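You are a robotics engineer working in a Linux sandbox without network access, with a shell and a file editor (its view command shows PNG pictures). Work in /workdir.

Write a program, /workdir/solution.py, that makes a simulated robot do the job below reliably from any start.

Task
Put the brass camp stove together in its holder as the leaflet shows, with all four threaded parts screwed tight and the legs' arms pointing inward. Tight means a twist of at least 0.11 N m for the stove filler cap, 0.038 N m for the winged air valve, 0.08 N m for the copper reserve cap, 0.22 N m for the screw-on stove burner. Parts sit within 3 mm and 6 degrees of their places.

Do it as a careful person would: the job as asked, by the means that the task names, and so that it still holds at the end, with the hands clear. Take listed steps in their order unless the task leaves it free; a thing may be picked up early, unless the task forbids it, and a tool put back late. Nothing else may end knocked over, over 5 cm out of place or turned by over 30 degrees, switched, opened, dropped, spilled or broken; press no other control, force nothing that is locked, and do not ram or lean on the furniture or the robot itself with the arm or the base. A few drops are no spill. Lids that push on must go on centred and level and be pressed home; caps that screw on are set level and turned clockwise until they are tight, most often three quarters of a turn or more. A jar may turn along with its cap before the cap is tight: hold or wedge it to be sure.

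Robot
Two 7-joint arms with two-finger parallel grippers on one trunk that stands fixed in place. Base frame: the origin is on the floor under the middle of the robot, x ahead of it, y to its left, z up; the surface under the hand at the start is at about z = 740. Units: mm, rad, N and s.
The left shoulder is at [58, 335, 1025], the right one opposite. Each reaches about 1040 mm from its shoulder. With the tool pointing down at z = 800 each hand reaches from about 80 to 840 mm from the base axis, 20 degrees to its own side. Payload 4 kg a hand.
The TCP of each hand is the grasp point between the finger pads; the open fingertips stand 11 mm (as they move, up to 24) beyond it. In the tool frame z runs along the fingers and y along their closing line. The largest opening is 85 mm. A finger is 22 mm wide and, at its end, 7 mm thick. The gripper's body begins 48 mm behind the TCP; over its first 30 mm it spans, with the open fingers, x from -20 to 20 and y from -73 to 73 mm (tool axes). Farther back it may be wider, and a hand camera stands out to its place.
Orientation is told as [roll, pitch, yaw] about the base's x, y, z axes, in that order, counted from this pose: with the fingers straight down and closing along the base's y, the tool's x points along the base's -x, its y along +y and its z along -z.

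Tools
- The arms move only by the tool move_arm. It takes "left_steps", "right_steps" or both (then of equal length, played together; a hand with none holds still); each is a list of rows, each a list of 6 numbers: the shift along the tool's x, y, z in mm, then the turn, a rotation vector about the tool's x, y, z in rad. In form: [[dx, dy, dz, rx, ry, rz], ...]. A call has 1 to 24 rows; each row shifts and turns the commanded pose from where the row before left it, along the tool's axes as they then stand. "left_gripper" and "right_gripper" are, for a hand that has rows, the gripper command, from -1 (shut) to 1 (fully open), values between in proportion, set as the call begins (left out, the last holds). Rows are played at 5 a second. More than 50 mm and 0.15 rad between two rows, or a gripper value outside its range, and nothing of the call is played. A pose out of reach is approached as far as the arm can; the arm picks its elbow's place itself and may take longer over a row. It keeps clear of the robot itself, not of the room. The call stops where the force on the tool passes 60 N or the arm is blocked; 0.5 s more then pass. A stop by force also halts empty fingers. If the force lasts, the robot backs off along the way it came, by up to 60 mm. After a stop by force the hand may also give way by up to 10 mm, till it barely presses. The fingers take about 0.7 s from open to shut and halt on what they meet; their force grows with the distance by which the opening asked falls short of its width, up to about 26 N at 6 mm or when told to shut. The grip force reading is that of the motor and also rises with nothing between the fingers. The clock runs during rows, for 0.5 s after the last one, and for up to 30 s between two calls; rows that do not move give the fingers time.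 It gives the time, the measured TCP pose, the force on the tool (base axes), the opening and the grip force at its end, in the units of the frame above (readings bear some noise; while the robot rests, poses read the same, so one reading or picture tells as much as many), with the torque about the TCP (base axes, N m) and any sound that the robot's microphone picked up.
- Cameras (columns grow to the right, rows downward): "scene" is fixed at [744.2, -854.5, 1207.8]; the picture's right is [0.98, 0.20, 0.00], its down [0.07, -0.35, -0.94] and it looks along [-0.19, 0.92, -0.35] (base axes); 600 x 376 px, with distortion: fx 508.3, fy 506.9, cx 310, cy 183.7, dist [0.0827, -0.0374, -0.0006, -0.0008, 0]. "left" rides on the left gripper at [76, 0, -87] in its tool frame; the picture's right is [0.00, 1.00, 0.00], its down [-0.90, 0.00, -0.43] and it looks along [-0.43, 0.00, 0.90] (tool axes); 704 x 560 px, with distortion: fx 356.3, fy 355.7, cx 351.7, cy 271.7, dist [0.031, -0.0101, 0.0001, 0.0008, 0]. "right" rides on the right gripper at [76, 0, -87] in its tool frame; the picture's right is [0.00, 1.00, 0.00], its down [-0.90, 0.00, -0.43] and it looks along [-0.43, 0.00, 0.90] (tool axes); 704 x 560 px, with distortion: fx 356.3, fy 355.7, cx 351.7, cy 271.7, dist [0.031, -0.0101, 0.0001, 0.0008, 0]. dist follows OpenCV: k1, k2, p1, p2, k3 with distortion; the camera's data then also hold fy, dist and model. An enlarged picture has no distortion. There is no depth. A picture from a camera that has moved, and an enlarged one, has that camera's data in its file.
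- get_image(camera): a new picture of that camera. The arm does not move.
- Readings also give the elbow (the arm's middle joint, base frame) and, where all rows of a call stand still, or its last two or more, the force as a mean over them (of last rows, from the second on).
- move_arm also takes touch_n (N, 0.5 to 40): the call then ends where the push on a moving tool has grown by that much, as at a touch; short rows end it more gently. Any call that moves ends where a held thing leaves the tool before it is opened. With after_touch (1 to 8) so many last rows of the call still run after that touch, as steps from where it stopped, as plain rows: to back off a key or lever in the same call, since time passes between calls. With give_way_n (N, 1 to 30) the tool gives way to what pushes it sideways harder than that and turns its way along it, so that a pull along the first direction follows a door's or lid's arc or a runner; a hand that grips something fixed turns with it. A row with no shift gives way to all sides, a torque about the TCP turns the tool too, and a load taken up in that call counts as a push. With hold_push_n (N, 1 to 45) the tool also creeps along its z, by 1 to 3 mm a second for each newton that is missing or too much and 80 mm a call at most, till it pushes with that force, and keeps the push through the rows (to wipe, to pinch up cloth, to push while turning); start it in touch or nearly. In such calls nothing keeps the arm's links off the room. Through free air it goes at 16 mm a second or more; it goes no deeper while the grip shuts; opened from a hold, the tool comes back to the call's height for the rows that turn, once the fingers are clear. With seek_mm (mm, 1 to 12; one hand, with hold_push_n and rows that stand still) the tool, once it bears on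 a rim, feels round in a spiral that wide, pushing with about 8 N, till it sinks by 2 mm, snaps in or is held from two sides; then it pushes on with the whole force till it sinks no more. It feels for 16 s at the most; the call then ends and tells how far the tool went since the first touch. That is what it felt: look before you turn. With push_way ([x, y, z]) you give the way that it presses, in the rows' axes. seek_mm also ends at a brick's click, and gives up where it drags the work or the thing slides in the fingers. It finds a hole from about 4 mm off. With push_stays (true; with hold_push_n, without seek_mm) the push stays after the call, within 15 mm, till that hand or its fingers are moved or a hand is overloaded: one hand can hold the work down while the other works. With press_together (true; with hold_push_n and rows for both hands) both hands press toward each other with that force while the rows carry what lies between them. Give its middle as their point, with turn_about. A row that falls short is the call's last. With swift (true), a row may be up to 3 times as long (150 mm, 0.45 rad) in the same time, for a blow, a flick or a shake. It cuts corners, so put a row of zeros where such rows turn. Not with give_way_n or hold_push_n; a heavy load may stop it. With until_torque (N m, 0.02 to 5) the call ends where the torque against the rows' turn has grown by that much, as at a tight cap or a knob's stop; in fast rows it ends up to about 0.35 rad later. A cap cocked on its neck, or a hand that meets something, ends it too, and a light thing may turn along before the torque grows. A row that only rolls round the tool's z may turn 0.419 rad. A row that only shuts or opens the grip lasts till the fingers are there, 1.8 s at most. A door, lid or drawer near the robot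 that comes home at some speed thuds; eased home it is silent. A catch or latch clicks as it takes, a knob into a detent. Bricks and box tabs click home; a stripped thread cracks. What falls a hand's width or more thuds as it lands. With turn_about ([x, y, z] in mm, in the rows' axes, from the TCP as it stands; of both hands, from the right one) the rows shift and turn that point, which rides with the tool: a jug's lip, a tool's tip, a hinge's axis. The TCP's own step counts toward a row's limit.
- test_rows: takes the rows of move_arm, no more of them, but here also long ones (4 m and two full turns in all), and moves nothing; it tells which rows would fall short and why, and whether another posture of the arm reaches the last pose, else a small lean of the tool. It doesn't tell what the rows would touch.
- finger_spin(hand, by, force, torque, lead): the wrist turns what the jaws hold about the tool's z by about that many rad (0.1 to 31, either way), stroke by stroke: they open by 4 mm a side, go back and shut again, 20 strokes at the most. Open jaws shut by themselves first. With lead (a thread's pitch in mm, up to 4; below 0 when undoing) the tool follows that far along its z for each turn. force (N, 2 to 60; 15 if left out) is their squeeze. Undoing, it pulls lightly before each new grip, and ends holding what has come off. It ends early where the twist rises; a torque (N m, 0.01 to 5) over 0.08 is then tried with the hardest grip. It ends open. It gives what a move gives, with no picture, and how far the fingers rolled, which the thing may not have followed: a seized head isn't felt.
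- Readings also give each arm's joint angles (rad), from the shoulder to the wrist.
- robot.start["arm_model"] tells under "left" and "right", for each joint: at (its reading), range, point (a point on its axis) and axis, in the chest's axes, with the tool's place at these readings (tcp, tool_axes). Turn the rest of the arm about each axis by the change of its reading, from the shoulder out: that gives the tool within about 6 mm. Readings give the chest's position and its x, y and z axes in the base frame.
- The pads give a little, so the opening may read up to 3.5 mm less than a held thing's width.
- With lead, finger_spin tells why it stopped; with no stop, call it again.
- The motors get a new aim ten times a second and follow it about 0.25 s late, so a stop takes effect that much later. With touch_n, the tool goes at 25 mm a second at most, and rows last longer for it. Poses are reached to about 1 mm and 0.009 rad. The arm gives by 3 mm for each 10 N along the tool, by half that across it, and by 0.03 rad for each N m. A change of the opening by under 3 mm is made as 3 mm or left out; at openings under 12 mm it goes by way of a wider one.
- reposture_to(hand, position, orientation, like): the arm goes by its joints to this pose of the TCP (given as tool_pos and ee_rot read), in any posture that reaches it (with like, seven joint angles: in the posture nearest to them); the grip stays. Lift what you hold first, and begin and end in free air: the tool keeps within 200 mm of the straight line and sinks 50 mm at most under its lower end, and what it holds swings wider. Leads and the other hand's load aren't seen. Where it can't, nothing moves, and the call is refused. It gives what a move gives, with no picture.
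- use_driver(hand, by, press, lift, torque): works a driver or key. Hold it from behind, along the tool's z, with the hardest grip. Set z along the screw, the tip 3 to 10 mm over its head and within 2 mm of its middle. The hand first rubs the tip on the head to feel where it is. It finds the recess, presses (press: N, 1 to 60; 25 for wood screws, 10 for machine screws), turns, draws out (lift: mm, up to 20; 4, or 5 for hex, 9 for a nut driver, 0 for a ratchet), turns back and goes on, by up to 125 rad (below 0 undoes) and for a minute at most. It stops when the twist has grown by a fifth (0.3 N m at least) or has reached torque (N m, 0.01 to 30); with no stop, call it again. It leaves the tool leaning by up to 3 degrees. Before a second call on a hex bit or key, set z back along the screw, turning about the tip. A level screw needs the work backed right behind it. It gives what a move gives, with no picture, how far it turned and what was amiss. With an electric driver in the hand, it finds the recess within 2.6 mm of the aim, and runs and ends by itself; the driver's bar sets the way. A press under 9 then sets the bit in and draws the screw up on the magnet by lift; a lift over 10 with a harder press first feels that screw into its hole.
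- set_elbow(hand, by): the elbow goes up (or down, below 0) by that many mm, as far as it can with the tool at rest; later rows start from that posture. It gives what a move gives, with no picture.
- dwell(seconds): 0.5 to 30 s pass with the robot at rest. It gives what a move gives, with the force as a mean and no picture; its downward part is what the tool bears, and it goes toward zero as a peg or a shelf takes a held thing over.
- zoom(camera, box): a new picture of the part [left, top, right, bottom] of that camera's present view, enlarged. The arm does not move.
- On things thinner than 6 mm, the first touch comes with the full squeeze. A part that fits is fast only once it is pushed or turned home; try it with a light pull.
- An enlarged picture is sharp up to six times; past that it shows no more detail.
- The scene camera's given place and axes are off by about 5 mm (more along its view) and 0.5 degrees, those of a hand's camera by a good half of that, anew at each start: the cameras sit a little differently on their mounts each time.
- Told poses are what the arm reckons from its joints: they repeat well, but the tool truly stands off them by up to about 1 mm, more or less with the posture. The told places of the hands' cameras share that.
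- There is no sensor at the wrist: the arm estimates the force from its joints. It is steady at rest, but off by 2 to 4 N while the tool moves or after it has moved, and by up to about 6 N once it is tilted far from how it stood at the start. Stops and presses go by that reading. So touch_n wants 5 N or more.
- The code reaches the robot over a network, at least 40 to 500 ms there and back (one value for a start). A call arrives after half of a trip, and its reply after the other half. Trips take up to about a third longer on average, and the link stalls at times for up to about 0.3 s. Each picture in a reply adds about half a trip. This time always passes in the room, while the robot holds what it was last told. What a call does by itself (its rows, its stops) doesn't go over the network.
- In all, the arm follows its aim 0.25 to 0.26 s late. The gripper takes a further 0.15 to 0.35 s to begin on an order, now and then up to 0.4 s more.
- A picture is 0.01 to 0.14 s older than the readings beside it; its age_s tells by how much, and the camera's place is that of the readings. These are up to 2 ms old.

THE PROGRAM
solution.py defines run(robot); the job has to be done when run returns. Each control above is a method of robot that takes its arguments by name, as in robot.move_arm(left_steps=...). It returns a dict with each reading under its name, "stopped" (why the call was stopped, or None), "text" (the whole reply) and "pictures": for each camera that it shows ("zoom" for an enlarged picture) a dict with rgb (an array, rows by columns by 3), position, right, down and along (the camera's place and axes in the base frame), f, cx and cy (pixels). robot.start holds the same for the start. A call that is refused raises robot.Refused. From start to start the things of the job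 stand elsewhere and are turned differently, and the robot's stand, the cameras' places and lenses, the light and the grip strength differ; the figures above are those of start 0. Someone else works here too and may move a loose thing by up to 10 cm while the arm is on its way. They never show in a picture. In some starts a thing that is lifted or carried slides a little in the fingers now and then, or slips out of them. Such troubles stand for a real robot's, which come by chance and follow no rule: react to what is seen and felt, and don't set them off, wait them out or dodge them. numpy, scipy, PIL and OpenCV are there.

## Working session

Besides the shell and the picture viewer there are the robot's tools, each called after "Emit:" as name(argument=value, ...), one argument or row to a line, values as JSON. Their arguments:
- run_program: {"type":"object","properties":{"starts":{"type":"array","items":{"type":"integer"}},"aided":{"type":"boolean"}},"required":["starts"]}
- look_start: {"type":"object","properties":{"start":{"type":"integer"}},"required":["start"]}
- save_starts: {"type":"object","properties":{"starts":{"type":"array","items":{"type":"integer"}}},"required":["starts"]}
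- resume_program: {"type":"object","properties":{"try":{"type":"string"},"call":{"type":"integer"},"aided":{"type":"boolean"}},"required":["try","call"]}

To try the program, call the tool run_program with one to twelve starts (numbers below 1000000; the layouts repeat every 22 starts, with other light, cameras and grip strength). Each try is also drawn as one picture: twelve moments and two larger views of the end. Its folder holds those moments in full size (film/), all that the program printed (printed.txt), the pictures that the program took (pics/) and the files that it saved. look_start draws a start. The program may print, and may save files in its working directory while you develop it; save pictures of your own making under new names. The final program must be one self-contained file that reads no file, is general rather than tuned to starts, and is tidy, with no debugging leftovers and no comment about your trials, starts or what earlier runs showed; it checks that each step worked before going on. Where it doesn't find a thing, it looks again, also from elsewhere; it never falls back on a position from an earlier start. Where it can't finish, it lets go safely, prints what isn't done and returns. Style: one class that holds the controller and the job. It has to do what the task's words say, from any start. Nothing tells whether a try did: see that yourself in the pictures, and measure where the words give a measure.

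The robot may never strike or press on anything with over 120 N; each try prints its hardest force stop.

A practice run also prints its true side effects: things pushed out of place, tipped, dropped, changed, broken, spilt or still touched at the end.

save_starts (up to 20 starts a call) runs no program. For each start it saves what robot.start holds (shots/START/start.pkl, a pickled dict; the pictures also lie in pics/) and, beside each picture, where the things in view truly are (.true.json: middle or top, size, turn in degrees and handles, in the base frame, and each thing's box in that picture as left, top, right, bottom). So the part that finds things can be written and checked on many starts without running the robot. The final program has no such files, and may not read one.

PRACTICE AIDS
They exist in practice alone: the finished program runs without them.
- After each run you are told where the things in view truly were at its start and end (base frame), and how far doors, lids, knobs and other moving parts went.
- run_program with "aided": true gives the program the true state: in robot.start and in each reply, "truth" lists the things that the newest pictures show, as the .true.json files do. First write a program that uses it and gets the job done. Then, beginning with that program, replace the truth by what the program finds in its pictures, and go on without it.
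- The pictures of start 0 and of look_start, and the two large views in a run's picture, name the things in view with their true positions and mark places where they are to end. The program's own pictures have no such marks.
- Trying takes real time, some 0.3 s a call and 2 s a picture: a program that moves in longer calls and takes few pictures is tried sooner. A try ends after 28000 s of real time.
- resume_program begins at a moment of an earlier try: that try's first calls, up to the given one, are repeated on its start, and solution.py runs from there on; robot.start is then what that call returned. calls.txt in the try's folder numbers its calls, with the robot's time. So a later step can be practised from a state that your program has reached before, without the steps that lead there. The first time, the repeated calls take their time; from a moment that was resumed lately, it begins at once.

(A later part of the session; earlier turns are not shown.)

```bash
cd /workdir; cat src/40_vision.py
```

```text
# ---------------------------------------------------------------- finding shapes in pictures

CELL = 2.5


def make_view(picture, screen=()):
    """A picture ready for measuring; screen holds the solids of the hand that may be in it."""
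    u, _, v = np.linalg.svd(np.c_[picture["right"], picture["down"], picture["along"]])
    levels = [cv2.GaussianBlur(np.log(picture["rgb"].astype(np.float32) + 20), (0, 0), .6)]
    for _ in range(4):
        levels.append(cv2.pyrDown(levels[-1]))
    return Record(pose=frame(picture["position"], u @ v), levels=levels, maps={}, white=np.zeros(3), screen=screen,
                  f=np.array([picture["f"], picture.get("fy", picture["f"])]),
                  centre=np.array([picture["cx"], picture["cy"]]), bend=picture.get("dist", (0, 0))[:2],
                  size=np.array(picture["rgb"].shape[1::-1]))


def project(view, points):
    p = (points - view.pose[:3, 3]) @ view.pose[:3, :3]
    flat = p[..., :2] / np.maximum(p[..., 2:], 1)
    r2 = np.minimum((flat * flat).sum(-1, keepdims=True), 2)
    return flat * (1 + view.bend[0] * r2 + view.bend[1] * r2 * r2) * view.f + view.centre


def shows(view, points, others=()):
    """Tells for each point whether it lies in the picture with nothing before it."""
    uv = project(view, points)
    seen = ((uv > 3) & (uv < view.size - 4)).all(1)
    if seen.any():
        seen[seen] = ~hidden([*view.screen, *others], points[seen], view.pose[:3, 3])
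    return seen


def pixel_size(view, point):
    return max((point - view.pose[:3, 3]) @ view.pose[:3, 2], 50) / view.f[0]


def level_for(view, point, millimetres):
    return int(np.clip(np.log2(millimetres / pixel_size(view, point)) + .3, 0, 4))


def sample(image, uv):
    grid = uv.reshape(-1, uv.shape[-2], 2).astype(np.float32)
    values = cv2.remap(image, grid, None, cv2.INTER_LINEAR, borderMode=cv2.BORDER_REPLICATE)
    return values.reshape(*uv.shape[:-1], -1)


def in_the_way(view, point, size, solids):
    """Those solids that stand near the line of sight to a thing of this size."""
    line = point + np.linspace(0, 1, 16)[:, None] * unit(view.pose[:3, 3] - point) * 240
    return [s for s in solids if distance([s], line).min() < size + 10]


def visible_outline(thing, pose, view, others):
    points, across = outline(thing, pose, view.pose[:3, 3])
    seen = shows(view, points + unit(view.pose[:3, 3] - points) * 2.5, others) if len(points) else []
    return points[seen], across[seen]


def edges_near(view, points, across, step):
    """Offsets and strengths of the picture's edges on short lines across the given edge points."""
    middle = points.mean(0)
    step = max(step, .75 * pixel_size(view, middle))
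    level = level_for(view, middle, step)
    along = np.cross(unit(view.pose[:3, 3] - points), across)
    k = np.arange(-9, 10)
    uv = project(view, points)
    du, dv = (project(view, points + way * step) - uv for way in (across, along))
    grid = uv[:, None, None] + k[:, None, None] * du[:, None, None] + np.arange(-2, 3)[:, None] * dv[:, None, None]
    values = sample(view.levels[level], grid.reshape(len(points), -1, 2) / 2 ** level)
    values = values.reshape(len(points), len(k), 5, 3).mean(2)
    slope = np.linalg.norm(values[:, 2:] - values[:, :-2], axis=-1)
    a, b, c = slope[:, 1:-3], slope[:, 2:-2], slope[:, 3:-1]
    rise = np.maximum(b - np.minimum(slope[:, :-4], slope[:, 4:]), 0) * ((b >= a) & (b > c))
    offsets = (k[3:-3] + np.clip(.5 * (a - c) / np.minimum(a - 2 * b + c, -1e-6), -.5, .5)) * step
    return offsets, rise ** 2 / (rise ** 2 + .06 ** 2), step


def fit(thing, pose, views, freedom, steps, others=(), axes=np.eye(3), swell=.1):
    """Moves a shape until its edges lie on those in the pictures.

    freedom is how far it may be off: three shifts (mm) and three turns (degrees), in the given axes;
    swell is how much wider or narrower than it is the shape may look.
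    The result tells the share of its edges that were found, and their surplus over those that were not.
    """
    stiff = (np.r_[np.array(freedom) * np.repeat([1, np.pi / 180], 3), swell] + 1e-5) ** -2
    size = np.linalg.norm(thing.points - thing.middle, axis=1).max()
    blocks = [in_the_way(view, apply(pose, thing.middle), size, others) for view in views]
    moved = np.zeros(7)
    for step in steps:
        middle = apply(pose, thing.middle)
        rows = []
        for view, block in zip(views, blocks):
            points, across = visible_outline(thing, pose, view, block)
            if len(points) > 5:
                offsets, strengths, used = edges_near(view, points, across, step)
                rows.append(np.c_[across @ axes, np.cross(points - middle, across) @ axes, np.ones(len(points)),
                                  np.full(len(points), used), offsets, strengths])
        if not rows:
            return Record(pose=pose, share=0.0, surplus=0.0, count=0)
        rates, used, offsets, strengths = np.split(np.vstack(rows), [7, 8, 21], axis=1)
        change = np.zeros(7)
        for width in (2.4, 1.8, 1.4, 1.1, 1.0):
            pull = strengths * np.exp(-.5 * ((offsets - (rates @ change)[:, None]) / (width * used)) ** 2)
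            total = pull.sum(1)
            weight = total / (total + .15) / (4 * used[:, 0] ** 2)
            aim = (pull * offsets).sum(1) / (total + 1e-9)
            change = np.linalg.solve(rates.T @ (rates * weight[:, None]) + np.diag(stiff),
                                     rates.T @ (weight * aim) - stiff * moved)
        moved[:6] += change[:6]
        turn = Rotation.from_rotvec(axes @ change[3:6]).as_matrix()
        pose = frame(middle + axes @ change[:3], turn) @ frame(-middle) @ pose
    found = pull.max(1)
    return Record(pose=pose, share=float(found.mean()), surplus=float((found - .4).sum()), count=len(found))


def edge_maps(view, level):
    """For eight directions, how much each pixel looks like an edge across that direction."""
    if level not in view.maps:
        gx, gy = (cv2.Sobel(view.levels[level], -1, *order) / 4 for order in ((1, 0), (0, 1)))
        xx, xy, yy = (gx * gx).sum(2), (gx * gy).sum(2), (gy * gy).sum(2)
        power = xx + yy + 1e-9
        maps = [((xx * c * c + 2 * xy * c * s + yy * s * s) / power) ** 4 * power / (power + .12 ** 2)
                for c, s in ((np.cos(at), np.sin(at)) for at in np.arange(8) * np.pi / 8)]
        view.maps[level] = np.pad(255 * np.array(maps), ((0, 0), (1, 1), (1, 1)), constant_values=50).astype(np.uint8)
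    return view.maps[level]


def search(thing, poses, shifts, views, grain, others=(), keep=4):
    """Tries each pose with each shift and gives the best few; grain is the spacing of the shifts."""
    middle = apply(poses[0], thing.middle) + shifts.mean(0)
    size = np.linalg.norm(thing.points - thing.middle, axis=1).max()
    blocks = [in_the_way(view, middle, size, others) for view in views]
    ranked = []
    for pose in poses:
        total, weight = np.zeros(len(shifts)), .3
        for view, block in zip(views, blocks):
            points, across = outline(thing, pose, view.pose[:3, 3])
            every = max(1, len(points) // 70)
            points, across = points[::every], across[::every]
            seen = shows(view, points + unit(view.pose[:3, 3] - points) * (2.5 + 2 * grain), block)
            if seen.sum() < 6:
                continue
            points, across = points[seen], across[seen]
            level = level_for(view, middle, grain * .7)
            maps = edge_maps(view, level)
            way = project(view, points + across) - project(view, points)
            bins = np.round(np.arctan2(way[:, 1], way[:, 0]) * 8 / np.pi).astype(int) % 8
            uv = np.clip(project(view, points + shifts[:, None]) / 2 ** level + 1.5, 0,
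                         np.array(maps.shape[:0:-1]) - 1).astype(int)
            total += maps[bins, uv[..., 1], uv[..., 0]].sum(1) / 255 / len(seen)
            weight += seen.mean()
        ranked.append((total.max() / weight, shifted(pose, shifts[total.argmax()])))
    ranked.sort(key=lambda entry: -entry[0])
    return [Record(pose=pose, share=share) for share, pose in ranked[:keep]]


def colours(view, points, millimetres):
    """Log colours at the points, with the camera's cast taken out."""
    level = level_for(view, points.mean(0), millimetres)
    uv = project(view, points) / 2 ** level
    rows = np.resize(uv, (-(-len(uv) // 500), 500, 2))
    return sample(view.levels[level], rows).reshape(-1, 3)[:len(uv)] - view.white


def greyest(logs):
    """The middle colour of the greyer half of these."""
    strength = np.linalg.norm(logs - logs.mean(1, keepdims=True), axis=1)
    return np.median(logs[strength <= np.median(strength)], axis=0)


def likeness(colour, logs):
    """How well log colours, counted from the table's grey, suit a material: from 0 to 1."""
    def above(value, limit, soft):
        return 1 / (1 + np.exp(np.clip((limit - value) / soft, -30, 30)))

    red, yellow, light = logs[:, 0] - logs[:, 1], logs[:, 1] - logs[:, 2], logs.mean(1)
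    gold, warmth = yellow - 1.5 * red, red + yellow
    return {"brass": lambda: above(gold, .12, .025) * above(yellow, .25, .04),
            "copper": lambda: above(-gold, .2, .03) * above(red, .2, .03),
            "black": lambda: above(-light, .45, .06) * above(-warmth, -.15, .04),
            "steel": lambda: above(-abs(gold), -.16, .025) * above(-warmth, -.55, .06),
            "wood": lambda: above(warmth, .22, .04) * above(-abs(gold), -.14, .025),
            "green": lambda: above(-red, .15, .03),
            "paper": lambda: above(light, .12, .04) * above(-warmth, -.18, .04)}[colour]()


def vote(colour, points, views, millimetres, others=()):
    """How well each point shows a material in those pictures that see it, and how many do."""
    total, count = np.zeros(len(points)), np.zeros(len(points))
    for view in views:
        seen = shows(view, points, others)
        if seen.any():
            total[seen] += likeness(colour, colours(view, points[seen], millimetres))
            count += seen
    return total, count


def tint(thing, colour, pose, views, others=()):
    """The share of a thing that shows its colour."""
    total, count = vote(colour, apply(pose, thing.core), views, 1, others)
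    return total.sum() / (count.sum() + 3)


def peaks(scores, places, apart, count):
    """Indices of the best places that lie so far apart."""
    scores, found = scores.copy(), []
    while len(found) < count and scores.max(initial=0) > 0:
        found.append(scores.argmax())
        scores[np.linalg.norm(places - places[found[-1]], axis=1) < apart] = 0
    return found


def find_large(thing, colour, base, views, others=(), tries=5):
    """A thing that stands level with its origin at this height, anywhere before the robot."""
    xs, ys = np.arange(100, 1200, 10.0), np.arange(-650, 650, 10.0)
    places, maps = lattice(xs, ys), {}
    layers = np.round(thing.core[:, 2] / 25) * 25
    for layer in set(layers):
        points = places + Z * (base + layer)
        total, count = vote(colour, points, views, 6, others)
        maps[layer] = (total / (count + 1) * (distance(others, points) > 0)).reshape(len(xs), -1)
    scores = []
    for yaw in range(0, 360, 10):
        cells = np.round(apply(turned(Z, yaw), thing.core)[:, :2] / 10).astype(int)
        scores.append(sum(np.roll(maps[layer], -cell, (0, 1)) for layer, cell in zip(layers, cells)).ravel())
    found, scores = [], np.array(scores)
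    for at in peaks(scores.max(0), places, 80, tries):
        poses = [frame(places[at] + Z * base) @ turned(Z, yaw) for yaw in range(0, 360, 6)]
        found += search(thing, poses, lattice(spread(66, 6), spread(66, 6)), views, 7, others, 3)
    fits = [fit(thing, each.pose, views, (12, 12, 0, 0, 0, 6), (4, 3, 2, 1.5, 1.5), others) for each in found]
    for each in fits:
        each.score = each.share * each.count / (each.count + len(thing.edges) / 4) \
            * tint(thing, colour, each.pose, views, others) ** .5
    return sorted(fits, key=lambda each: -each.score)


def mount_by_fingers(views, mount):
    """A hand camera's pose in the tool frame, as far as its pictures of the fully open fingers tell."""
    half, tip = FULL_OPENING / 2, fingertip(FULL_OPENING)
    side = [(11, tip - PAD_LENGTH), *((8 + 3 * x, tip - 3 + 3 * z) for x, z, _ in circle(12)[:4])]
    side += [(-x, z) for x, z in reversed(side)]
    fingers = shape([prism(side, at, at + 7, pose=turned(X, 90)) for at in (half, -half - 7)], 1)
    views = [Record(**{**vars(view), "pose": mount, "screen": ()}) for view in views]
    found = search(fingers, [np.eye(4)], lattice(spread(12, 1.5), spread(12, 1.5), spread(18, 3)) @ mount[:3, :3].T,
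                   views, 1.5)[0]
    return np.linalg.inv(fit(fingers, found.pose, views, (3, 3, 5, .4, .4, .4), (1.5, 1, .6, .4, .3, .3)).pose) @ mount


def calibrate(views, body, by_fingers):
    """The body's pose and a hand camera's pose in the tool frame, from its pictures of the body from many sides."""
    marks, tips = lattice((-60, 60), (-60, 60), (50, 90)), lattice([0], (-45, 45))
    fits = [fit(BODY, body, [view], (6, 6, 6, 1, 1, 2), (2.5, 1.8, 1.2, .8, .5, .4, .3)) for view in views]
    seen = [project(view, apply(found.pose, marks)) for view, found in zip(views, fits)]

    def unpack(x):
        mount = CAMERA @ frame(x[4:7], Rotation.from_rotvec(x[7:] / 500).as_matrix())
        for view in views:
            view.pose = view.carrier @ mount
        return frame((*body[:2, 3] + x[1:3], BODY_FOOT + x[3]), body[:3, :3]) @ turned(Z, x[0]), mount

    def misses(x):
        pose, mount = unpack(x)
        points = apply(pose, marks)
        off_tips = (apply(np.linalg.inv(mount), tips) - apply(np.linalg.inv(by_fingers), tips)) * [3, 3, 1.2]
        off_body = [(project(view, points) - uv).ravel() * pixel_size(view, points[0]) * found.share
                    for view, found, uv in zip(views, fits, seen)]
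        return np.concatenate([x[3:] / [2, 6, 6, 6, 3, 3, 3], off_tips.ravel(), *off_body])

    return unpack(optimize.least_squares(misses, np.zeros(10), loss="soft_l1", f_scale=.5).x)


def lying(kind, rests, step):
    """Turns that tilt and roll a part as listed and point it every way, about step degrees apart."""
    turns = []
    for tilt, roll in rests:
        count = int(360 * np.sin(np.radians(tilt)) / step)
        ways = np.arange(count) * 360 / count if count else kind.looks
        turns += [turned(Z, way) @ turned(Y, tilt) @ turned(Z, roll) @ frame(-kind.shape.middle) for way in ways]
    return turns


def best_fits(kind, found, views, grain, others):
    """Fits a part from each of these finds; the fits that explain most come first."""
    freedom = [2 * grain] * 3 + [np.degrees(3 * grain / kind.size)] * 3
    fits = [fit(kind.shape, each.pose, views, freedom, grain * np.array([.6, .45, .3, .2, .15]), others)
            for each in found]
    for each in fits:
        each.tint = tint(kind.shape, kind.colour, each.pose, views, others)
        each.score = each.share * each.count / (each.count + len(kind.shape.edges) / 8) * min(1, .2 + 1.3 * each.tint)
        each.score *= max(1 - 2 * (heights(kind, each.pose, others) < -.5 - grain).mean(), .4)
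    return sorted(fits, key=lambda each: -each.score)


def closest_fit(kind, pose, views, others):
    """The pose of a part in close pictures: as expected if that fits well, else any way it may lie there."""
    pose = shifted(pose, Z * max(-np.percentile(heights(kind, pose, others), 10), 0))
    found = best_fits(kind, [Record(pose=pose)], views, 2, others)
    shifts = lattice(spread(12, 2), spread(12, 2), spread(6, 2))
    middle = frame(apply(pose, kind.shape.middle))
    leaning = [(tilt, roll) for tilt in np.linspace(0, 180, 9)[1:-1] for roll in (kind.looks if kind is VALVE else [0])]
    for rests, step in ((kind.rests, np.clip(340 / kind.size, 5, 22)), (leaning, 22)):
        if found[0].score < .5:
            poses = [middle @ turn for turn in lying(kind, rests, step)]
            found += best_fits(kind, search(kind.shape, poses, shifts, views, 2, others, 5), views, 2, others)
            found.sort(key=lambda each: -each.score)
    best, lead = found[0], 1
    if kind in (RESERVE, INNER, OUTER, CUP, WINDSHIELD):
        flipped = Record(pose=best.pose @ frame(2 * kind.shape.middle) @ turned(X, 180))
        both = [best, *best_fits(kind, [flipped], views, 2, others)]
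        signs = [right_way_round(kind, each, views, others) for each in both]
        best, lead = both[np.argmax(signs)], np.ptp(signs)
    best.sure = lead > .12
    return best


def right_way_round(kind, found, views, others):
    """How much speaks for a fit of a round part, against the same fit end for end."""
    if kind is CUP:
        return found.share + .04 * found.pose[2, 2]
    if kind is WINDSHIELD:
        return 1.5 * holes_below(found.pose, views, others)
    return mouth_below(kind, found.pose, views, others)


def mouth_below(kind, pose, views, others):
    """How much the pictures speak for a cap's mouth being at the lower end of this pose, not at the upper one."""
    total, out = 0.0, circle(36)
    for view, (z, way) in itertools.product(views, ((0, -1), (2 * kind.shape.middle[2], 1))):
        points = apply(pose, out * kind.shape.solids[0].bore + Z * z)
        sights = unit(view.pose[:3, 3] - points)
        facing = way * sights @ pose[:3, 2]
        seen = (facing > .1) & shows(view, points + way * pose[:3, 2], others)
        if seen.sum() > 5:
            across = unit(np.cross(np.cross(out, Z) @ pose[:3, :3].T, sights))
            offsets, strengths, step = edges_near(view, points[seen], across[seen], .35)
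            rim = (strengths * np.exp(-(offsets / step) ** 2 / 8)).max(1)
            total -= way * facing[seen] @ (rim - .5) / len(points)
    return total


def holes_below(pose, views, others):
    """How much the windshield's wall looks perforated near its lower end."""
    changes = [0.0]
    for view, radius, height in itertools.product(views, (27.2, 29.3), (9, 11, 16, 18)):
        points = apply(pose, circle(120) * radius + Z * height)
        seen = shows(view, points, [*others, *placed(WINDSHIELD.shape.solids, pose)])
        light = colours(view, points, .5).mean(1)
        changes += list(abs(light - np.roll(light, 2))[seen & np.roll(seen, 2)])
    return np.percentile(changes, 85)


def held_fit(kind, tool, in_hand, views, others):
    """The pose of a part between the fingers, where it can only slide and turn along the pads."""
    fine = fit(kind.shape, tool @ in_hand, views, (1, .3, 2, .5, 3, 1), (1.2, .8, .5, .3, .25), others, tool[:3, :3])
    poses = [tool @ turned(Y, pivot) @ in_hand for pivot in spread(24, min(6, 200 / kind.size))]
    shifts = lattice(spread(10, 2), [0], spread(14, 2)) @ tool[:3, :3].T
    slid = [fit(kind.shape, each.pose, views, (3, .3, 3, .5, 5, 1), (1.5, 1, .6, .3, .25), others, tool[:3, :3])
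            for each in search(kind.shape, poses, shifts, views, 2, others, 2)]
    best = max(slid, key=lambda each: each.surplus)
    return best if best.share > max(1.15 * fine.share, .33) and best.surplus > fine.surplus else fine


def squeezed(planned, actual):
    """A part's pose in the hand once the pads have centred it as planned; along the pads it stays as it was."""
    off = np.linalg.inv(planned) @ actual
    planned = planned @ turned(Z, heading(off[:3, 0] + np.cross(off[:3, 1], Z)))
    off = actual @ np.linalg.inv(planned)
    return frame(off[:3, 3] * [1, 0, 1]) @ turned(Y, np.degrees(turn_between(np.eye(4), off)[1])) @ planned


def ground(solids, places):
    """The places, set down on the highest wide top under each."""
    places = np.c_[places[:, :2], np.full(len(places), TABLE)]
    for s in solids:
        if s.radius > 100 and s.pose[2, 2] > .99 and s.z[1] - s.z[0] < 20:
            top = s.pose[2, 3] + s.z[1]
            places[(distance([s], places * [1, 1, 0] + Z * (top - .5)) < 0) & (places[:, 2] < top), 2] = top
    return places


def heights(kind, pose, solids):
    """How high the points of a part lie over the tops under them."""
    points = apply(pose, kind.shape.points)
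    return (points - ground(solids, points))[:, 2]


def standing_out(image, mask):
    """How far each cell's colour is from the usual one near it; cells at the mask's rim are not judged."""
    filled = np.where(mask[..., None], image, np.median(image[mask], axis=0))
    usual = cv2.medianBlur(np.clip(filled * 80 + 128.5, 0, 255).astype(np.uint8), 39) / 80 - 1.6
    return np.where(cv2.erode(mask.astype(np.uint8), np.ones((5, 5))), np.linalg.norm(image - usual, axis=2), np.inf)


def chart(views, middle, reach, solids):
    """A map of the flat tops round a place: what each picture shows there and how much that stands out in all."""
    axis = spread(reach, CELL)
    places = ground(solids, middle + lattice(axis, axis)).reshape(len(axis), -1, 3)
    odd, layers = np.full(places.shape[:2], np.inf), []
    for view in views:
        seen = shows(view, places.reshape(-1, 3) + Z, solids).reshape(odd.shape)
        if seen.any():
            image = np.zeros(places.shape, np.float32)
            image[seen] = colours(view, places[seen], CELL * .7)
            layers.append((seen, image[seen]))
            for top in set(places[seen, 2]):
                odd = np.minimum(odd, standing_out(image, seen & (places[..., 2] == top)))
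    return Record(views=views, places=places, layers=layers, odd=np.where(odd < 9, np.clip(odd / .25, 0, 1), .4))


def coloured(area, colour):
    """How well each cell of a chart shows a material."""
    total, count = np.zeros(area.odd.shape), np.full(area.odd.shape, .3)
    for seen, logs in area.layers:
        total[seen] += likeness(colour, logs)
        count += seen
    return total / count


def heaps(area):
    """Solids round the heaps of green cloth in a charted area."""
    cloth = cv2.morphologyEx((coloured(area, "green") > .55).astype(np.uint8), cv2.MORPH_OPEN, np.ones((5, 5)))
    count, labels = cv2.connectedComponents(cloth)
    patches = [area.places[labels == label, :2] for label in range(1, count)]
    return [prism(cells[spatial.ConvexHull(cells).vertices], TABLE, TABLE + 130) for cells in patches if len(cells) > 200]


def beyond(corners, points):
    """How far each point lies outside the corners' convex outline, seen from above."""
    walls = spatial.ConvexHull(corners[:, :2]).equations
    return (points[..., :2] @ walls[:, :2].T + walls[:, 2]).max(-1)


def footprint(kind, turn):
    """A filter for a chart that answers to a part's outline with nothing round it."""
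    axis = spread(kind.size + 16, CELL)
    away = beyond(apply(turn, kind.shape.points), lattice(axis, axis)).reshape(len(axis), -1)
    inside, halo = away < 1, (away > 6) & (away < 14)
    return inside / inside.sum() - .6 * halo / halo.sum()


def hunt(kind, area, marks, others):
    """The likeliest poses of a part that rests somewhere in a charted area, one for each place."""
    filled = [Record(**{**vars(s), "bore": 0}) for s in others]
    free = np.minimum(*(distance(filled, area.places + Z * height) for height in (7, 16))) > 3
    near_kit = np.interp(beyond(marks, area.places), (60, 140), (1, .4))
    signs = coloured(area, kind.colour) * (.15 + area.odd) * free * near_kit
    turns = lying(kind, kind.rests, np.clip(400 / kind.size, 6, 24))
    turns = [shifted(turn, -Z * apply(turn, kind.shape.points)[:, 2].min()) for turn in turns]
    lure = np.max([cv2.filter2D(signs, -1, footprint(kind, turn)) for turn in turns], axis=0).ravel()
    places, found = area.places.reshape(-1, 3), []
    shifts = lattice(*[spread(min(6 + kind.size / 3, 21), 3)] * 2, (0, 4, 9))
    for at in peaks(lure, places, min(kind.size + 8, 32), 20 if kind.colour == "steel" else 6):
        views = [view for view in area.views if shows(view, places[at, None] + Z * 10)[0]]
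        if views and lure[at] > .25 * lure.max():
            poses = [shifted(turn, places[at]) for turn in turns]
            best = best_fits(kind, search(kind.shape, poses, shifts, views, 3, others, 3), views, 3, others)[0]
            best.promise = best.score * lure[at] ** .5 * (distance(filled, apply(best.pose, kind.shape.core)) > 0).mean()
            found.append(best)
    middles = np.array([apply(each.pose, kind.shape.middle) for each in found])
    return [found[at] for at in peaks(np.array([each.promise for each in found]), middles, 15, 4)]
```

```bash
cd /workdir; sed -n 1,340p src/50_job.py
```

```text
# ---------------------------------------------------------------- the job

class StoveJob:
    """Works with one arm at a time and keeps track of where everything is.

    A step that goes wrong raises RuntimeError; the part is then looked for and tried again.
    """

    def __init__(self, robot):
        self.robot, self.reply = robot, dict(robot.start)
        self.hand, self.still, self.held, self.taken_at, self.aim = "left", True, None, None, np.eye(4)
        self.lenses = {camera: make_view(robot.start["pictures"][camera]) for camera in CAMERAS}
        self.mounts = {camera: np.linalg.inv(self.carrier(camera)) @ self.lenses[camera].pose for camera in CAMERAS}
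        self.offsets = {camera: np.zeros(3) for camera in CAMERAS}
        self.whites = {camera: np.zeros(3) for camera in CAMERAS}
        self.body, self.fixtures, self.marks = None, [], np.zeros((0, 3))
        self.parts = [Record(kind=kind, seat=kind.seats[ORDER[:i].count(kind)], pose=None, last=None, leads=[],
                             failures=[], lain=[], done=False, tight=False) for i, kind in enumerate(ORDER)]

    # ------------------------------------------------------------ moving

    def call(self, control, **arguments):
        try:
            self.reply.update(getattr(self.robot, control)(**arguments))
        except self.robot.Refused as refusal:
            raise RuntimeError(f"{control} was refused: {refusal}") from refusal
        self.still = control in ("dwell", "zoom")
        if self.held and self.opening() < self.held.width - 4.5:
            part, self.held = self.held, None
            part.pose, part.last = None, self.tool()[:3, 3]
            raise RuntimeError("it slipped in the fingers")
        return self.reply["stopped"]

    def carrier(self, camera):
        """The pose, as the robot tells it, of what a camera is fixed to: a hand's tool or the base."""
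        if camera not in SIDES:
            return np.eye(4)
        axes = Rotation.from_euler("xyz", self.reply[camera + "_ee_rot"]).as_matrix()
        return frame(self.reply[camera + "_tool_pos"], axes) @ POINTING_DOWN

    def tool(self):
        return shifted(self.carrier(self.hand), self.offsets[self.hand])

    def opening(self):
        return float(np.clip(self.reply[self.hand + "_finger_gap"], 0, FULL_OPENING))

    def rows(self, rows, **options):
        return self.call("move_arm", **{self.hand + "_steps": np.array(rows, float).tolist()}, **options)

    def play(self, poses, step=48, **options):
        """Moves from where the tool is through the poses and tells why it stopped, if it did."""
        rows = []
        for start, goal in zip([self.tool(), *poses], poses):
            count = int(max(gap_between(start, goal) / step, turn_size(start, goal) / .146)) + 1
            way = between(start, goal, count)
            rows += [[*(np.linalg.inv(a) @ b)[:3, 3], *turn_between(a, b)] for a, b in zip(way, way[1:])]
        for first in range(0, len(rows), 24):
            if self.rows(rows[first:first + 24], **options):
                break
        return self.reply["stopped"]

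    def settle(self, goal):
        """Takes out what is left between the tool and a pose that it has nearly reached."""
        for _ in range(3):
            if gap_between(self.tool(), goal) < .3 and turn_size(self.tool(), goal) < .005:
                break
            self.play([goal], 5)

    def grip(self, opening):
        opening = min(opening, FULL_OPENING)
        if abs(opening - self.opening()) > 2:
            self.rows([np.zeros(6)], **{self.hand + "_gripper": 2 * opening / FULL_OPENING - 1})

    def obstacles(self, *but):
        solids = [*self.fixtures, *(placed(BODY.solids, self.body) if self.body is not None else [])]
        for part in self.parts:
            if part.pose is not None and not any(part is other for other in (self.held, *but)):
                solids += placed(part.kind.shape.solids, part.pose)
        return solids

    def balls(self):
        balls = hand_balls(self.opening())
        return np.vstack([balls, load_balls(self.held.kind, self.held.in_hand)]) if self.held else balls

    def travel(self, goal):
        """Goes to a pose in free air along a way that is clear of everything known."""
        self.aim = goal
        for attempt in range(3):
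            joints = self.reply[self.hand + "_joint angles"]
            if attempt > bool(self.held) or (min(joints[1], joints[5]) < 0 and not self.held):
                self.unwind()
            way = route(self.hand, self.tool(), goal, self.balls(), self.obstacles(), bool(self.held))
            if way is None:
                raise RuntimeError("there is no clear way")
            self.play(way)
            if gap_between(self.tool(), goal) < 6 and turn_size(self.tool(), goal) < .04:
                return
        raise RuntimeError("the arm did not get there")

    def unwind(self):
        """Brings an arm that is wound up back into the posture that the routes are planned for."""
        high = raised(self.hand, self.tool(), max(1080 - self.tool()[2, 3], 0))
        self.play(route(self.hand, self.tool(), high, self.balls(), self.obstacles(), False) or [high])
        goal = parking(self.hand)
        self.call("reposture_to", hand=self.hand, position=goal[:3, 3].tolist(),
                  orientation=Rotation.from_matrix((goal @ POINTING_DOWN)[:3, :3]).as_euler("xyz").tolist(),
                  like=posture(self.hand, goal[None]).joints[0].tolist())

    def use(self, hand):
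        """Parks the other arm and makes this one the working arm."""
        self.hand = next(other for other in SIDES if other != hand)
        if gap_between(self.tool(), parking(self.hand)) > 30:
            self.travel(parking(self.hand))
        self.hand = hand

    # ------------------------------------------------------------ looking

    def snap(self, camera, box):
        if not self.still:
            self.call("dwell", seconds=.5)
        self.call("zoom", camera=camera, box=[int(round(v)) for v in box])
        view = make_view(self.reply["pictures"]["zoom"], placed(hand_solids(self.opening()), self.tool()))
        view.camera, view.carrier = camera, self.carrier(camera)
        return self.corrected(view)

    def corrected(self, view):
        """The picture with what has been learnt about its camera applied."""
        view.pose = shifted(view.carrier, self.offsets[view.camera]) @ self.mounts[view.camera]
        view.white = self.whites[view.camera]
        return view

    def look(self, point, radius, camera=None):
        """An enlarged picture of what lies within radius of the point, by the working hand or another camera."""
        camera = camera or self.hand
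        lens = self.lenses[camera]
        p = apply(np.linalg.inv(self.carrier(camera) @ self.mounts[camera]), point - self.offsets[camera])
        half = lens.size * np.clip(radius * lens.f[0] / max(p[2], 50) / lens.size[1], 1 / 12, 1 / 2)
        corner = np.clip(p[:2] / max(p[2], 50) * lens.f + lens.centre - half, 0, lens.size - 2 * half)
        return self.snap(camera, [*corner, *(corner + 2 * half)])

    def side_view(self, pose, kind):
        """The scene camera's picture of the stove and of a part on or over it."""
        top = max(apply(pose, kind.shape.points)[:, 2].max(), self.body[2, 3] + 100)
        return self.look((*self.body[:2, 3], (top + self.body[2, 3]) / 2 + 10), (top - self.body[2, 3]) / 2 + 25, "scene")

    def look_round(self, points, radius, backs, count, but=(), lowest=0, **wishes):
        """Yields pictures of the points from several sides; the hand stays above any part that is not yet found."""
        if any(part.pose is None for part in self.parts):
            lowest = max(lowest, TABLE + 135)
        poses = standpoints(self.hand, points.mean(0), backs, self.balls(), self.obstacles(), lowest)
        for pose in pick_standpoints(self.hand, poses, self.tool(), points, self.obstacles(*but), count + 2, **wishes):
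            if count:
                try:
                    self.travel(pose)
                except RuntimeError:
                    continue
                count -= 1
                yield self.look(points.mean(0), radius)

    def overview(self, hand):
        """Pictures of the whole table from well above all that stands on it."""
        self.use(hand)
        width, height = self.lenses[hand].size
        for x, pitch, share in ((540, -28, 1), (420, 12, .57), (560, 0, .57), (700, -18, .57)):
            self.travel(attitude(0, pitch, (x, 10 + 160 * SIDES[hand], 1060)))
            for left in sorted({0, 1 - share}):
                yield self.snap(hand, [left * width, 0, (left + share) * width, share * height])

    def scan(self, middles):
        """Pictures of the table round each of these places, from two or three sides."""
        for middle in middles:
            self.use(self.handiest(middle))
            yield from self.look_round(middle + lattice((-80, 0, 80), (-80, 0, 80), [15]), 170, (190, 250, 310),
                                       2 if len(middles) > 1 else 3, lowest=925)

    def calibrate(self, hand, earlier):
        """Learns from the fingers and the stove's body how a hand's camera sits; tells where that hand finds the body."""
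        self.use(hand)
        points = apply(self.body, [(0, 0, 100), (30, 0, 80), (-30, 0, 80)])
        views = list(self.look_round(points, 105, (110, 170, 260), 4, lowest=925, twist=.8))
        body = self.body
        self.mounts[hand] = by_fingers = mount_by_fingers([self.lenses[hand], *earlier, *views], self.mounts[hand])
        for _ in range(2):
            body, self.mounts[hand] = calibrate([self.corrected(view) for view in views], body, by_fingers)
        if fit(BODY, body, views, (1, 1, 1, .2, .2, 1), (.8, .5)).share < .3:
            raise LookupError("the stove's body was not found")
        return body

    def calibrate_scene(self):
        view = self.look(self.body[:3, 3] + Z * 45, 90, "scene")
        seen = search(BODY_IN_HOLDER, [self.body], lattice(spread(30, 2), spread(30, 2)) @ view.pose[:3, :3].T, [view], 2)
        seen = fit(BODY, seen[0].pose, [view], (6, 6, 6, .4, .4, .4), (2, 1.5, 1, .7, .5, .4))
        self.mounts["scene"] = self.body @ np.linalg.inv(seen.pose) @ view.pose

    def survey_stove(self):
        """Finds the stove's body and the leaflet, calibrates the cameras and gives the pictures from above."""
        for view in self.lenses.values():
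            view.white = greyest(view.levels[3].reshape(-1, 3))
        views = [view for hand in SIDES for view in self.overview(hand)]
        for view in views:
            view.white = self.lenses[view.camera].white
        every = [*self.lenses.values(), *views]
        self.body = find_large(BODY_IN_HOLDER, "brass", BODY_FOOT, every)[0].pose
        ring = np.array([apply(self.body @ turned(Z, at), (radius, 0, -9))
                         for radius in (130, 160, 190) for at in range(0, 360, 6)])
        for camera, lens in self.lenses.items():
            own = [lens, *(view for view in views if view.camera == camera)]
            greys = [colours(view, ring, 2)[shows(view, ring, self.obstacles())] + view.white for view in own]
            self.whites[camera] = lens.white = greyest(np.vstack(greys))
        every = [*self.lenses.values(), *map(self.corrected, views)]
        leaflet = find_large(LEAFLET, "paper", TABLE, every, self.obstacles(), 6)[0].pose
        self.fixtures = [s for x, y in ((8, -8), (-8, -8)) for s in placed(LEAFLET.solids, leaflet @ frame((x, y, 0)))]
        self.fixtures += placed(HOLDER.solids, self.body)
        bodies = {hand: self.calibrate(hand, [view for view in views if view.camera == hand]) for hand in reversed(SIDES)}
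        self.body = between(*bodies.values(), 2)[1]
        self.body[2, 3] = BODY_FOOT
        self.offsets.update({hand: (self.body - body)[:3, 3] for hand, body in bodies.items()})
        self.fixtures[-len(HOLDER.solids):] = placed(HOLDER.solids, self.body)
        self.marks = apply(self.body, HOLDER.points)
        self.calibrate_scene()
        return [self.corrected(view) for view in views if view.f[0] > 1.2 * self.lenses[view.camera].f[0]]

    def survey_board(self, board, fittings, views):
        """Finds a wooden board and which way round it lies."""
        pose = find_large(board, "wood", TABLE, views, self.obstacles())[0].pose
        pose = max(pose, pose @ turned(Z, 180),
                   key=lambda each: fit(fittings, each, views, (2, 2, 0, 0, 0, 1), (1.5, 1, .6)).share)
        self.fixtures += placed(board.solids + fittings.solids, pose)
        self.marks = np.vstack([self.marks, apply(pose, board.points)])
        return pose

    def survey(self):
        """Finds the stove, what stands round it and all the loose parts."""
        views = self.survey_stove()
        rack = self.survey_board(RACK, RACK_FITTINGS, views)
        self.survey_board(BOARD, BOARD_FITTINGS, views)
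        area = chart(views, self.body[:3, 3], 470, self.obstacles())
        self.fixtures += heaps(area)
        for part, block in zip([part for part in self.parts if part.kind is LEG], LEG_BLOCKS):
            part.pose = rack @ block
        for kind in (RING, BURNER, CUP, WINDSHIELD, OUTER, INNER, VALVE, RESERVE, FILLER):
            part = self.parts[ORDER.index(kind)]
            part.leads = [each.pose for each in hunt(kind, area, self.marks, self.obstacles())]
            self.locate(part)

    def handiest(self, point):
        """The hand that gets at a point best; the working one keeps the turn unless the other is much better."""
        def ease(hand):
            room = posture(hand, attitude(0, 0, point + Z * 60)[None]).span_room[0]
            return min(room, .7) + .45 * (hand == self.hand)
        return max(SIDES, key=ease)

    def inspect(self, part, pose):
        """Looks closely at where a part should be and gives the best fit of it there."""
        kind, middle = part.kind, apply(pose, part.kind.shape.middle)
        self.use(self.handiest(middle))
        points = middle + lattice((-.4, .4), (-.4, .4), [.2]) * kind.size
        views, others, found = [], self.obstacles(part), Record(pose=pose, score=0)
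        for view in self.look_round(points, kind.size + 22, kind.size + np.array([85, 130, 175]), 3, [part],
                                    axis=Z if kind is LEG else pose[:3, 2]):
            views.append(view)
            if len(views) > 1:
                found = closest_fit(kind, pose, views, others)
                if found.score > .48 and found.sure:
                    break
        if found.score > .3 and gap_between(found.pose, self.body @ part.seat) < 25:
            views.append(self.side_view(found.pose, kind))
            part.pose = found.pose = fit(kind.shape, found.pose, views, (1, 1, 2, 2, 2, 2), (1, .6, .4, .3), others).pose
            self.refit_body(views)
        return found

    def guesses(self, part):
        """Yields poses in which a part may be: where it was, then what new pictures near and far suggest."""
        if part.pose is not None:
            part.last = part.pose[:3, 3]
            yield part.pose
        elif part.last is not None and np.linalg.norm((part.last - self.body[:3, 3])[:2]) < 110:
            yield self.body @ part.seat
        while part.leads:
            yield part.leads.pop(0)
        everywhere = apply(self.body, lattice((-200, 20, 240), (-150, 90)))
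        for middles, reach in ([] if part.last is None else [([part.last], 200)]) + [(everywhere, 470)]:
            middles = ground([], np.array(middles))
            area = chart(list(self.scan(middles)), middles.mean(0), reach, self.obstacles(part))
            yield from (each.pose for each in hunt(part.kind, area, self.marks, self.obstacles(part)))

    def locate(self, part):
        """Finds out exactly how a part lies."""
        fits = []
        for pose in self.guesses(part):
            part.pose = pose
            fits.append(self.inspect(part, pose))
            if max(each.score for each in fits) > (.48 if part.leads else .38):
                break
        best = max(fits, key=lambda each: each.score, default=None)
        if best is None or best.score < .3:
            part.pose = None
            raise LookupError(f"the {part.kind.name} was not found")
        part.pose, part.leads = best.pose, []

    def refit_body(self, views):
        """Follows the body, which can shift a little in its holder, with all that is mounted on it."""
        others = [s for part in self.parts if part.pose is not None for s in placed(
            part.kind.shape.solids, self.tool() @ part.in_hand if part is self.held else part.pose)]
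        near, far = (fit(BODY, self.body, views, (2, 2, 0, 0, 0, 2), steps, others)
                     for steps in ((.5, .4, .3), (1.5, 1, .6, .4, .3)))
        found = far if far.share > near.share + .04 else near
        if found.share > .2 and found.count > 40:
            body = found.pose if gap_between(found.pose, self.body) > 1.8 else between(self.body, found.pose, 2)[1]
            for part in self.parts:
                if part.done:
                    part.pose = body @ np.linalg.inv(self.body) @ part.pose
            self.body = body
        return found

    def refit_held(self, views):
        """Measures how the held part sits between the fingers."""
        part, tool = self.held, self.tool()
        found = held_fit(part.kind, tool, part.in_hand, views, self.obstacles())
        if found.share > .25:
            part.in_hand = np.linalg.inv(tool) @ found.pose
        return found

    # ------------------------------------------------------------ handling

    def arms(self, part):
        """What the planning has to know of each arm: where it starts, what speaks against it and where it failed."""
        arms = []
        for hand in SIDES:
            failures = [pose for other, pose in part.failures if other == hand]
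            start = self.tool() if hand == self.hand else attitude(0, 0, part.pose[:3, 3] + Z * 100)
            arms.append(Record(hand=hand, start=start, failures=failures, extra=8 * (hand != self.hand) + 4 * len(failures)))
        return arms

    def plan(self, part):
        """The next move of a part: onto a free seat of its kind, else to where it can be taken better, else None."""
        kind, arms, solids = part.kind, self.arms(part), self.obstacles(part)
        pose = grounded(kind, part.pose, self.fixtures)
```

```bash
cd /workdir; sed -n 341,650p src/50_job.py
```

```text
        most = 400 if kind is LEG else 80 if pose[2, 2] > .8 else 34
        for other in (each for each in self.parts if each.kind is kind and not each.done):
            seat = seat_goal(kind, self.body @ other.seat)
            move = plan_move(arms, kind, pose, [(seat, most)], solids)
            if move:
                part.seat, other.seat = other.seat, part.seat
                return move
        spots = free_spots(kind, self.body, self.marks, solids)
        aside = [(aside_goal(arms, kind, spots, solids, [*part.lain, pose]), 400)] if len(spots) else []
        return plan_move(arms, kind, pose, aside + [(seat, 400)] * (most < 400), solids)

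    def reach_for(self, part, tool, opening):
        """Brings the open fingers round a part, after a last look at it, and gives the corrected tool pose."""
        kind = part.kind
        self.grip(min(opening, self.opening()))
        self.travel(tool @ BACK)
        self.grip(opening)
        view = self.look(apply(part.pose, kind.shape.middle), kind.size + 14)
        found = fit(kind.shape, part.pose, [view], (2, 2, .6, .3, .3, 2 * (len(kind.rolls) < 7 or part.pose[2, 2] < .9)),
                    (1.2, .8, .5, .3, .25), self.obstacles(part))
        if found.share < .25 or gap_between(found.pose, part.pose) > 4:
            raise RuntimeError("it is no longer where it was")
        tool, part.pose = found.pose @ np.linalg.inv(part.pose) @ tool, found.pose
        self.play([tool @ frame((0, 0, -30))], 10)
        self.play([tool], 4, touch_n=7)
        if gap_between(self.tool(), tool) > 3:
            self.play([tool @ BACK], 15)
            raise RuntimeError("the fingers met something on the way to it")
        self.settle(tool)
        return tool

    def pick(self, part, move):
        """Takes hold of a part and lifts it; a leg is first stood upright, lest it jam in its hole."""
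        self.use(move.hand)
        part.pose = grounded(part.kind, part.pose, self.fixtures)
        tool = self.reach_for(part, move.tool, move.width + 2 * move.gap)
        tips = apply(tool, lattice((-11, 11), (-move.width / 2, move.width / 2), [fingertip(move.width)]))
        if move.width < 30 and (tips - ground(self.fixtures, tips))[:, 2].min() < 2:
            if self.play([shifted(tool, -Z * 5)], .7, touch_n=5):
                self.play([shifted(self.tool(), Z * 1.2)])
        self.grip(0)
        if not -4 < self.opening() - move.width < 2:
            self.let_go(move.width + 2 * move.gap)
            raise RuntimeError("the fingers did not close on it as they should")
        part.in_hand = squeezed(np.linalg.inv(move.end) @ move.place, np.linalg.inv(self.tool()) @ part.pose)
        part.width, self.held = move.width, part
        if part.kind is LEG and part.pose[2, 2] > .99:
            self.settle(plumb(part.pose, 10) @ np.linalg.inv(part.in_hand))
        self.taken_at = self.tool()
        self.play([shifted(self.tool(), Z * 32)], 10)

    def let_go(self, opening):
        """Opens the fingers and draws them back."""
        if self.held:
            self.held.pose, self.held = self.tool() @ self.held.in_hand, None
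        self.grip(opening)
        self.taken_at = None
        self.play([self.tool() @ BACK], 15)

    def holding(self, move, place):
        """The tool pose that brings the held part to a place, turned about its axis as the move had it."""
        tool = place @ np.linalg.inv(self.held.in_hand)
        if self.held.kind.thread or len(self.held.kind.rolls) > 2 or not move.goal.final:
            rolls = range(0, 360, 3) if self.held.kind.thread and move.goal.final else self.held.kind.rolls
            tools = [place @ turned(Z, roll) @ np.linalg.inv(self.held.in_hand) for roll in rolls]
            tool = min(tools, key=lambda each: turn_size(each, move.end))
        return tool

    def has_room(self, tool):
        return clearance(self.hand, tool[None], hand_balls(self.opening()), self.obstacles())[0] > -.7

    def set_down(self, tool, opening):
        """Lowers what the fingers hold until it rests, about at this tool pose, and lets go."""
        self.travel(shifted(tool, Z * 25))
        if not self.play([shifted(tool, Z * 5)], 10, touch_n=7):
            self.play([shifted(tool, -Z * 4)], .8, touch_n=5)
        self.let_go(opening)

    def put_aside(self, move):
        """Sets the held part down on the table, for a better grasp; as planned if it has turned too far in the hand."""
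        kind = self.held.kind
        self.travel(shifted(move.end, Z * 28))
        self.refit_held([self.look(apply(self.tool() @ self.held.in_hand, kind.shape.middle), kind.size + 18)])
        tool = self.holding(move, move.place)
        fits = self.has_room(shifted(tool, Z * 3)) and posture(self.hand, tool[None]).slack[0] > 0
        self.set_down(tool if fits else move.end, move.width + 2 * move.gap)

    def put_on(self, move):
        """Sets the held part on its seat; where it catches on the rim, it feels round for the way in."""
        part, kind = self.held, self.held.kind
        on_body = np.linalg.inv(self.body) @ move.place
        for seek in (3, 4, 6):
            self.travel(shifted(self.holding(move, self.body @ on_body), Z * move.goal.rise))
            pose = self.tool() @ part.in_hand
            views = [self.look((2 * apply(pose, kind.shape.middle) + self.body[:3, 3] + Z * 66) / 3, 75),
                     self.side_view(pose, kind)]
            self.refit_held(views)
            self.refit_body(views)
            tool = self.holding(move, self.body @ on_body)
            if not self.has_room(tool):
                raise RuntimeError("the hand has no room the way it holds it")
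            above = shifted(tool, Z * (kind.mouth + 3 - on_body[2, 3]))
            if not self.play([above], 10, touch_n=7):
                self.settle(above)
                self.play([shifted(tool, -Z * 3)], 2 if move.goal.rise < 40 else 4, touch_n=5)
            if self.tool()[2, 3] - tool[2, 3] > 2.2:
                self.rows(np.zeros((3, 6)), hold_push_n=8, seek_mm=seek, push_way=(-self.tool()[2, :3]).tolist())
                x, y, z = (self.tool() - tool)[:3, 3]
                tool = shifted(tool, np.array([x, y, 0]) / max(np.hypot(x, y), 1))
                self.play([shifted(tool, Z * (z + .5))], 2)
                self.play([shifted(tool, -Z * 3)], 2, touch_n=5)
            if self.tool()[2, 3] - tool[2, 3] < 3:
                return self.let_go(move.width + 2 * move.gap)
            self.play([shifted(self.tool(), Z * (above[2, 3] + 5 - self.tool()[2, 3]))], 4)
        raise RuntimeError("it does not go onto its seat")

    def straighten(self, part):
        """Pinches the arm of a leg that stands in its socket, which turns it inward, and presses the leg home."""
        self.use(self.handiest(part.pose[:3, 3]))
        seat = self.body @ part.seat
        above = max(self.misfit(part)[1], 0)
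        middle = apply(seat, (19, 0, 115 + above + fingertip(5)))
        tools = np.array([attitude(heading(seat[:3, 0]) + way, 0, middle) for way in (0, 180)])
        tool = tools[np.argmin(effort(self.hand, tools, self.tool()) + 99 * (posture(self.hand, tools).slack < .03))]
        self.grip(28)
        self.travel(tool @ BACK)
        self.play([tool], 5, touch_n=7)
        self.settle(tool)
        self.grip(0)
        self.play([shifted(tool, -Z * (above + 1))], 1.5, touch_n=5)
        self.let_go(24)

    def wrist_twist(self):
        return self.reply[self.hand + "_joint angles"][6] * SIDES[self.hand]

    def wrist_moment(self):
        return self.reply[self.hand + "_moment"][2]

    def twist(self, by, lead=0.0, pace=.25, **options):
        """Rolls the tool clockwise about its own axis; tells how far it got."""
        count, start = int(np.ceil(abs(by) / pace)), heading(self.tool()[:3, 0])
        self.rows([(0, 0, lead * by / count, 0, 0, by / count)] * count, **options)
        rolled = np.radians(start - heading(self.tool()[:3, 0]))
        return (rolled + .5) % (2 * np.pi) - .5

    def regrip(self, centre, opening, turn, period):
        """Opens, winds the wrist back by turn and as many periods as it can, and shuts; gives the idle moment."""
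        self.grip(opening)
        turn -= period * np.floor((self.wrist_twist() + turn + 2.4) / period)
        goal = attitude(heading(-self.tool()[:3, 0]) - np.degrees(turn), 0, centre)
        if abs(turn) > .2:
            self.twist(turn, pace=.4)
        self.play([goal], 5)
        idle = self.wrist_moment()
        self.grip(0)
        return idle

    def twist_borne(self, kind, steps, idle):
        """Turns on by small steps until the part resists well, opens, and gives the twist that this took off."""
        felt = [idle]
        for _ in range(steps):
            self.twist(.035 if kind is VALVE else .07, pace=.04)
            felt.append(self.wrist_moment())
            if felt[-1] > np.median(felt[:-1]) + kind.thread.tight + .28:
                break
        self.grip(self.opening() + 10)
        return felt[-1] - self.wrist_moment()

    def screw(self, part):
        """Turns a part that sits on its thread clockwise and tells whether it got tight.

        The pads slip on a round cap well above the twist asked for. The valve is run down by the ends of
        its wing, where they slip too, and is then tightened by the wing's faces.
        """
        kind, width, winged = part.kind, part.kind.holds[0].width, part.kind is VALVE
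        self.use(self.handiest(part.pose[:3, 3]))
        part.pose = plumb(part.pose)
        above, lead = max(self.misfit(part)[1], 0), kind.thread.pitch / (2 * np.pi)
        centre = twisting_centre(self.hand, kind, part.pose, above, self.obstacles(part))
        yaws = heading(part.pose[:3, 1]) + np.array([0, 180]) if winged else ANY_ROLL
        tools = np.array([attitude(yaw, 0, centre) for yaw in yaws])
        arm = posture(self.hand, tools)
        tool = tools[np.argmin(abs(arm.wrist_angles[:, 2] + 1.3) + effort(self.hand, tools, self.tool()) / 4)]
        centre, idle = self.reach_for(part, tool, width + 10)[:3, 3], self.wrist_moment()
        self.grip(0)
        self.rows([(0, 0, 1, 0, 0, 0)])
        rolled, blind, tight = 0, (above + (-1 if winged else 1)) / lead, False
        while not tight and rolled < above / lead + 16:
            here = centre - Z * min(rolled * lead + .7, above + .3)
            if self.wrist_twist() > 1.7 or self.opening() > width + 4:
                idle = self.regrip(here, width + 10, 0, np.pi if winged else .1)
            stroke = min(2.4 - self.wrist_twist(), 1.25 if winged else 4.8)
            if rolled < blind:
                rolled += max(self.twist(min(stroke, max(blind - rolled, .5)), lead), .3)
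            else:
                rolled += max(self.twist(stroke, lead, until_torque=.24), .3)
            flipped = self.opening() < width - 4
            if flipped and not winged:
                break
            if winged and (self.reply["stopped"] or flipped):
                idle = self.regrip(here, width + 10, 0 if flipped else 1.15, np.pi)
                tight = self.twist_borne(kind, 42 if flipped else 20, idle) > kind.thread.tight + .15
                if not tight:
                    self.regrip(here, width + 10, np.pi / 2, np.pi)
            elif self.reply["stopped"]:
                tight = self.twist_borne(kind, 4, idle) > kind.thread.tight + .02
        part.pose = frame(part.pose[:3, 3] - Z * above) @ turned(Z, heading(self.tool()[:3, 0]))
        self.let_go(width + 10)
        return tight

    def misfit(self, part):
        """How far a part is from its seat: sideways and upward (mm), tilted and turned (degrees)."""
        off = np.linalg.inv(self.body @ part.seat) @ part.pose
        period = 360 / len(part.kind.rolls) if part.kind in (LEG, RING) else 1e-6
        return (np.linalg.norm(apply(off, part.kind.shape.middle)[:2]), off[2, 3], angle(off[:3, 2], Z),
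                abs((heading(off[:3, 0]) + period / 2) % period - period / 2))

    def seated(self, part, play):
        """Tells whether a part is down on its seat and, unless a thread centres it, within play of the middle."""
        aside, above, tilt, turn = self.misfit(part)
        if part.kind.thread:
            return aside < 4 and -3 < above < 1.7
        return aside < play and abs(above) < 2.5 and tilt < 5 and turn < 4.5

    def recover(self):
        """After a setback: sets down what is still between the fingers and draws the hand clear."""
        if self.taken_at is not None and self.opening() > 2:
            try:
                self.set_down(self.taken_at, self.opening() + 10)
            except RuntimeError:
                if self.opening() > 2:
                    self.play([shifted(self.tool(), -Z * (self.tool()[2, 3] - TABLE))], 5, touch_n=5)
        if self.held or self.opening() < 2 or self.reply[self.hand + "_grasp_force"] > 8:
            self.let_go(self.opening() + 12)
        self.taken_at = None

    def advance(self, part):
        """Moves a loose part onto its seat, or one step toward that."""
        move = self.plan(part)
        if move is None:
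            raise RuntimeError("there is no way to take hold of it")
        self.pick(part, move)
        part.lain.append(part.pose)
        (self.put_on if move.goal.final else self.put_aside)(move)

    def mount(self, part):
        """Brings one part onto its seat and tightens it, with a look at it after every move."""
        kind, screwed = part.kind, 0
        for attempt in range(18):
            try:
                self.locate(part)
                aside, above, tilt, _ = self.misfit(part)
                play = min(1.3 + .4 * attempt, 2.6) if kind in (WINDSHIELD, RING) else 2.6
                if self.seated(part, play) and (not kind.thread or part.tight or screwed > 2):
                    part.done = True
                    return
                if screwed > 4:
                    break
                if kind.thread and (aside < 8 if screwed else aside < 2.8 and above < kind.thread.run + 2.5 and tilt < 6):
                    screwed += 1
                    part.tight = self.screw(part)
                elif kind is LEG and aside < 6 and above < 18 and tilt < 8:
                    self.straighten(part)
                else:
                    self.advance(part)
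            except RuntimeError as setback:
                print(f"Setback with the {kind.name}: {setback}.")
                part.failures.append((self.hand, self.aim))
                self.recover()
        raise LookupError(f"the {kind.name} could not be brought onto its seat")

    def review(self):
        """Looks over the finished stove and notes any outer part that has left its seat."""
        self.use(self.handiest(self.body[:3, 3]))
        points = apply(self.body, lattice((-50, 50), (-50, 50), [175]))
        views = list(self.look_round(points, 125, (150, 210), 2)) + [self.side_view(self.parts[-1].pose, RING)]
        self.refit_body(views)
        for part in self.parts:
            if part.kind in (WINDSHIELD, LEG, RING):
                found = fit(part.kind.shape, part.pose, views, (1, 1, .5, 1, 1, 1.5), (.8, .5, .4), self.obstacles(part))
                part.pose = found.pose
                part.done = found.share > .3 and self.seated(part, 3)

    def withdraw(self):
        """Lets go of everything and parks both arms."""
        try:
            self.recover()
            for hand in SIDES:
                self.use(hand)
        except RuntimeError as setback:
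            print(f"The arms could not be parked: {setback}.")

    def run(self):
        try:
            self.survey()
            for part in self.parts:
                self.mount(part)
            self.review()
        except (LookupError, RuntimeError) as trouble:
            print(f"Stopped: {trouble}.")
        self.withdraw()
        missing = [f"{'making sure of the twist on' if part.done else 'seating'} the {part.kind.name}"
                   for part in self.parts if not part.done or part.kind.thread and not part.tight]
        print("Not done: " + ", ".join(missing) + "." if missing else "The stove is put together.")


def run(robot):
    StoveJob(robot).run()
```

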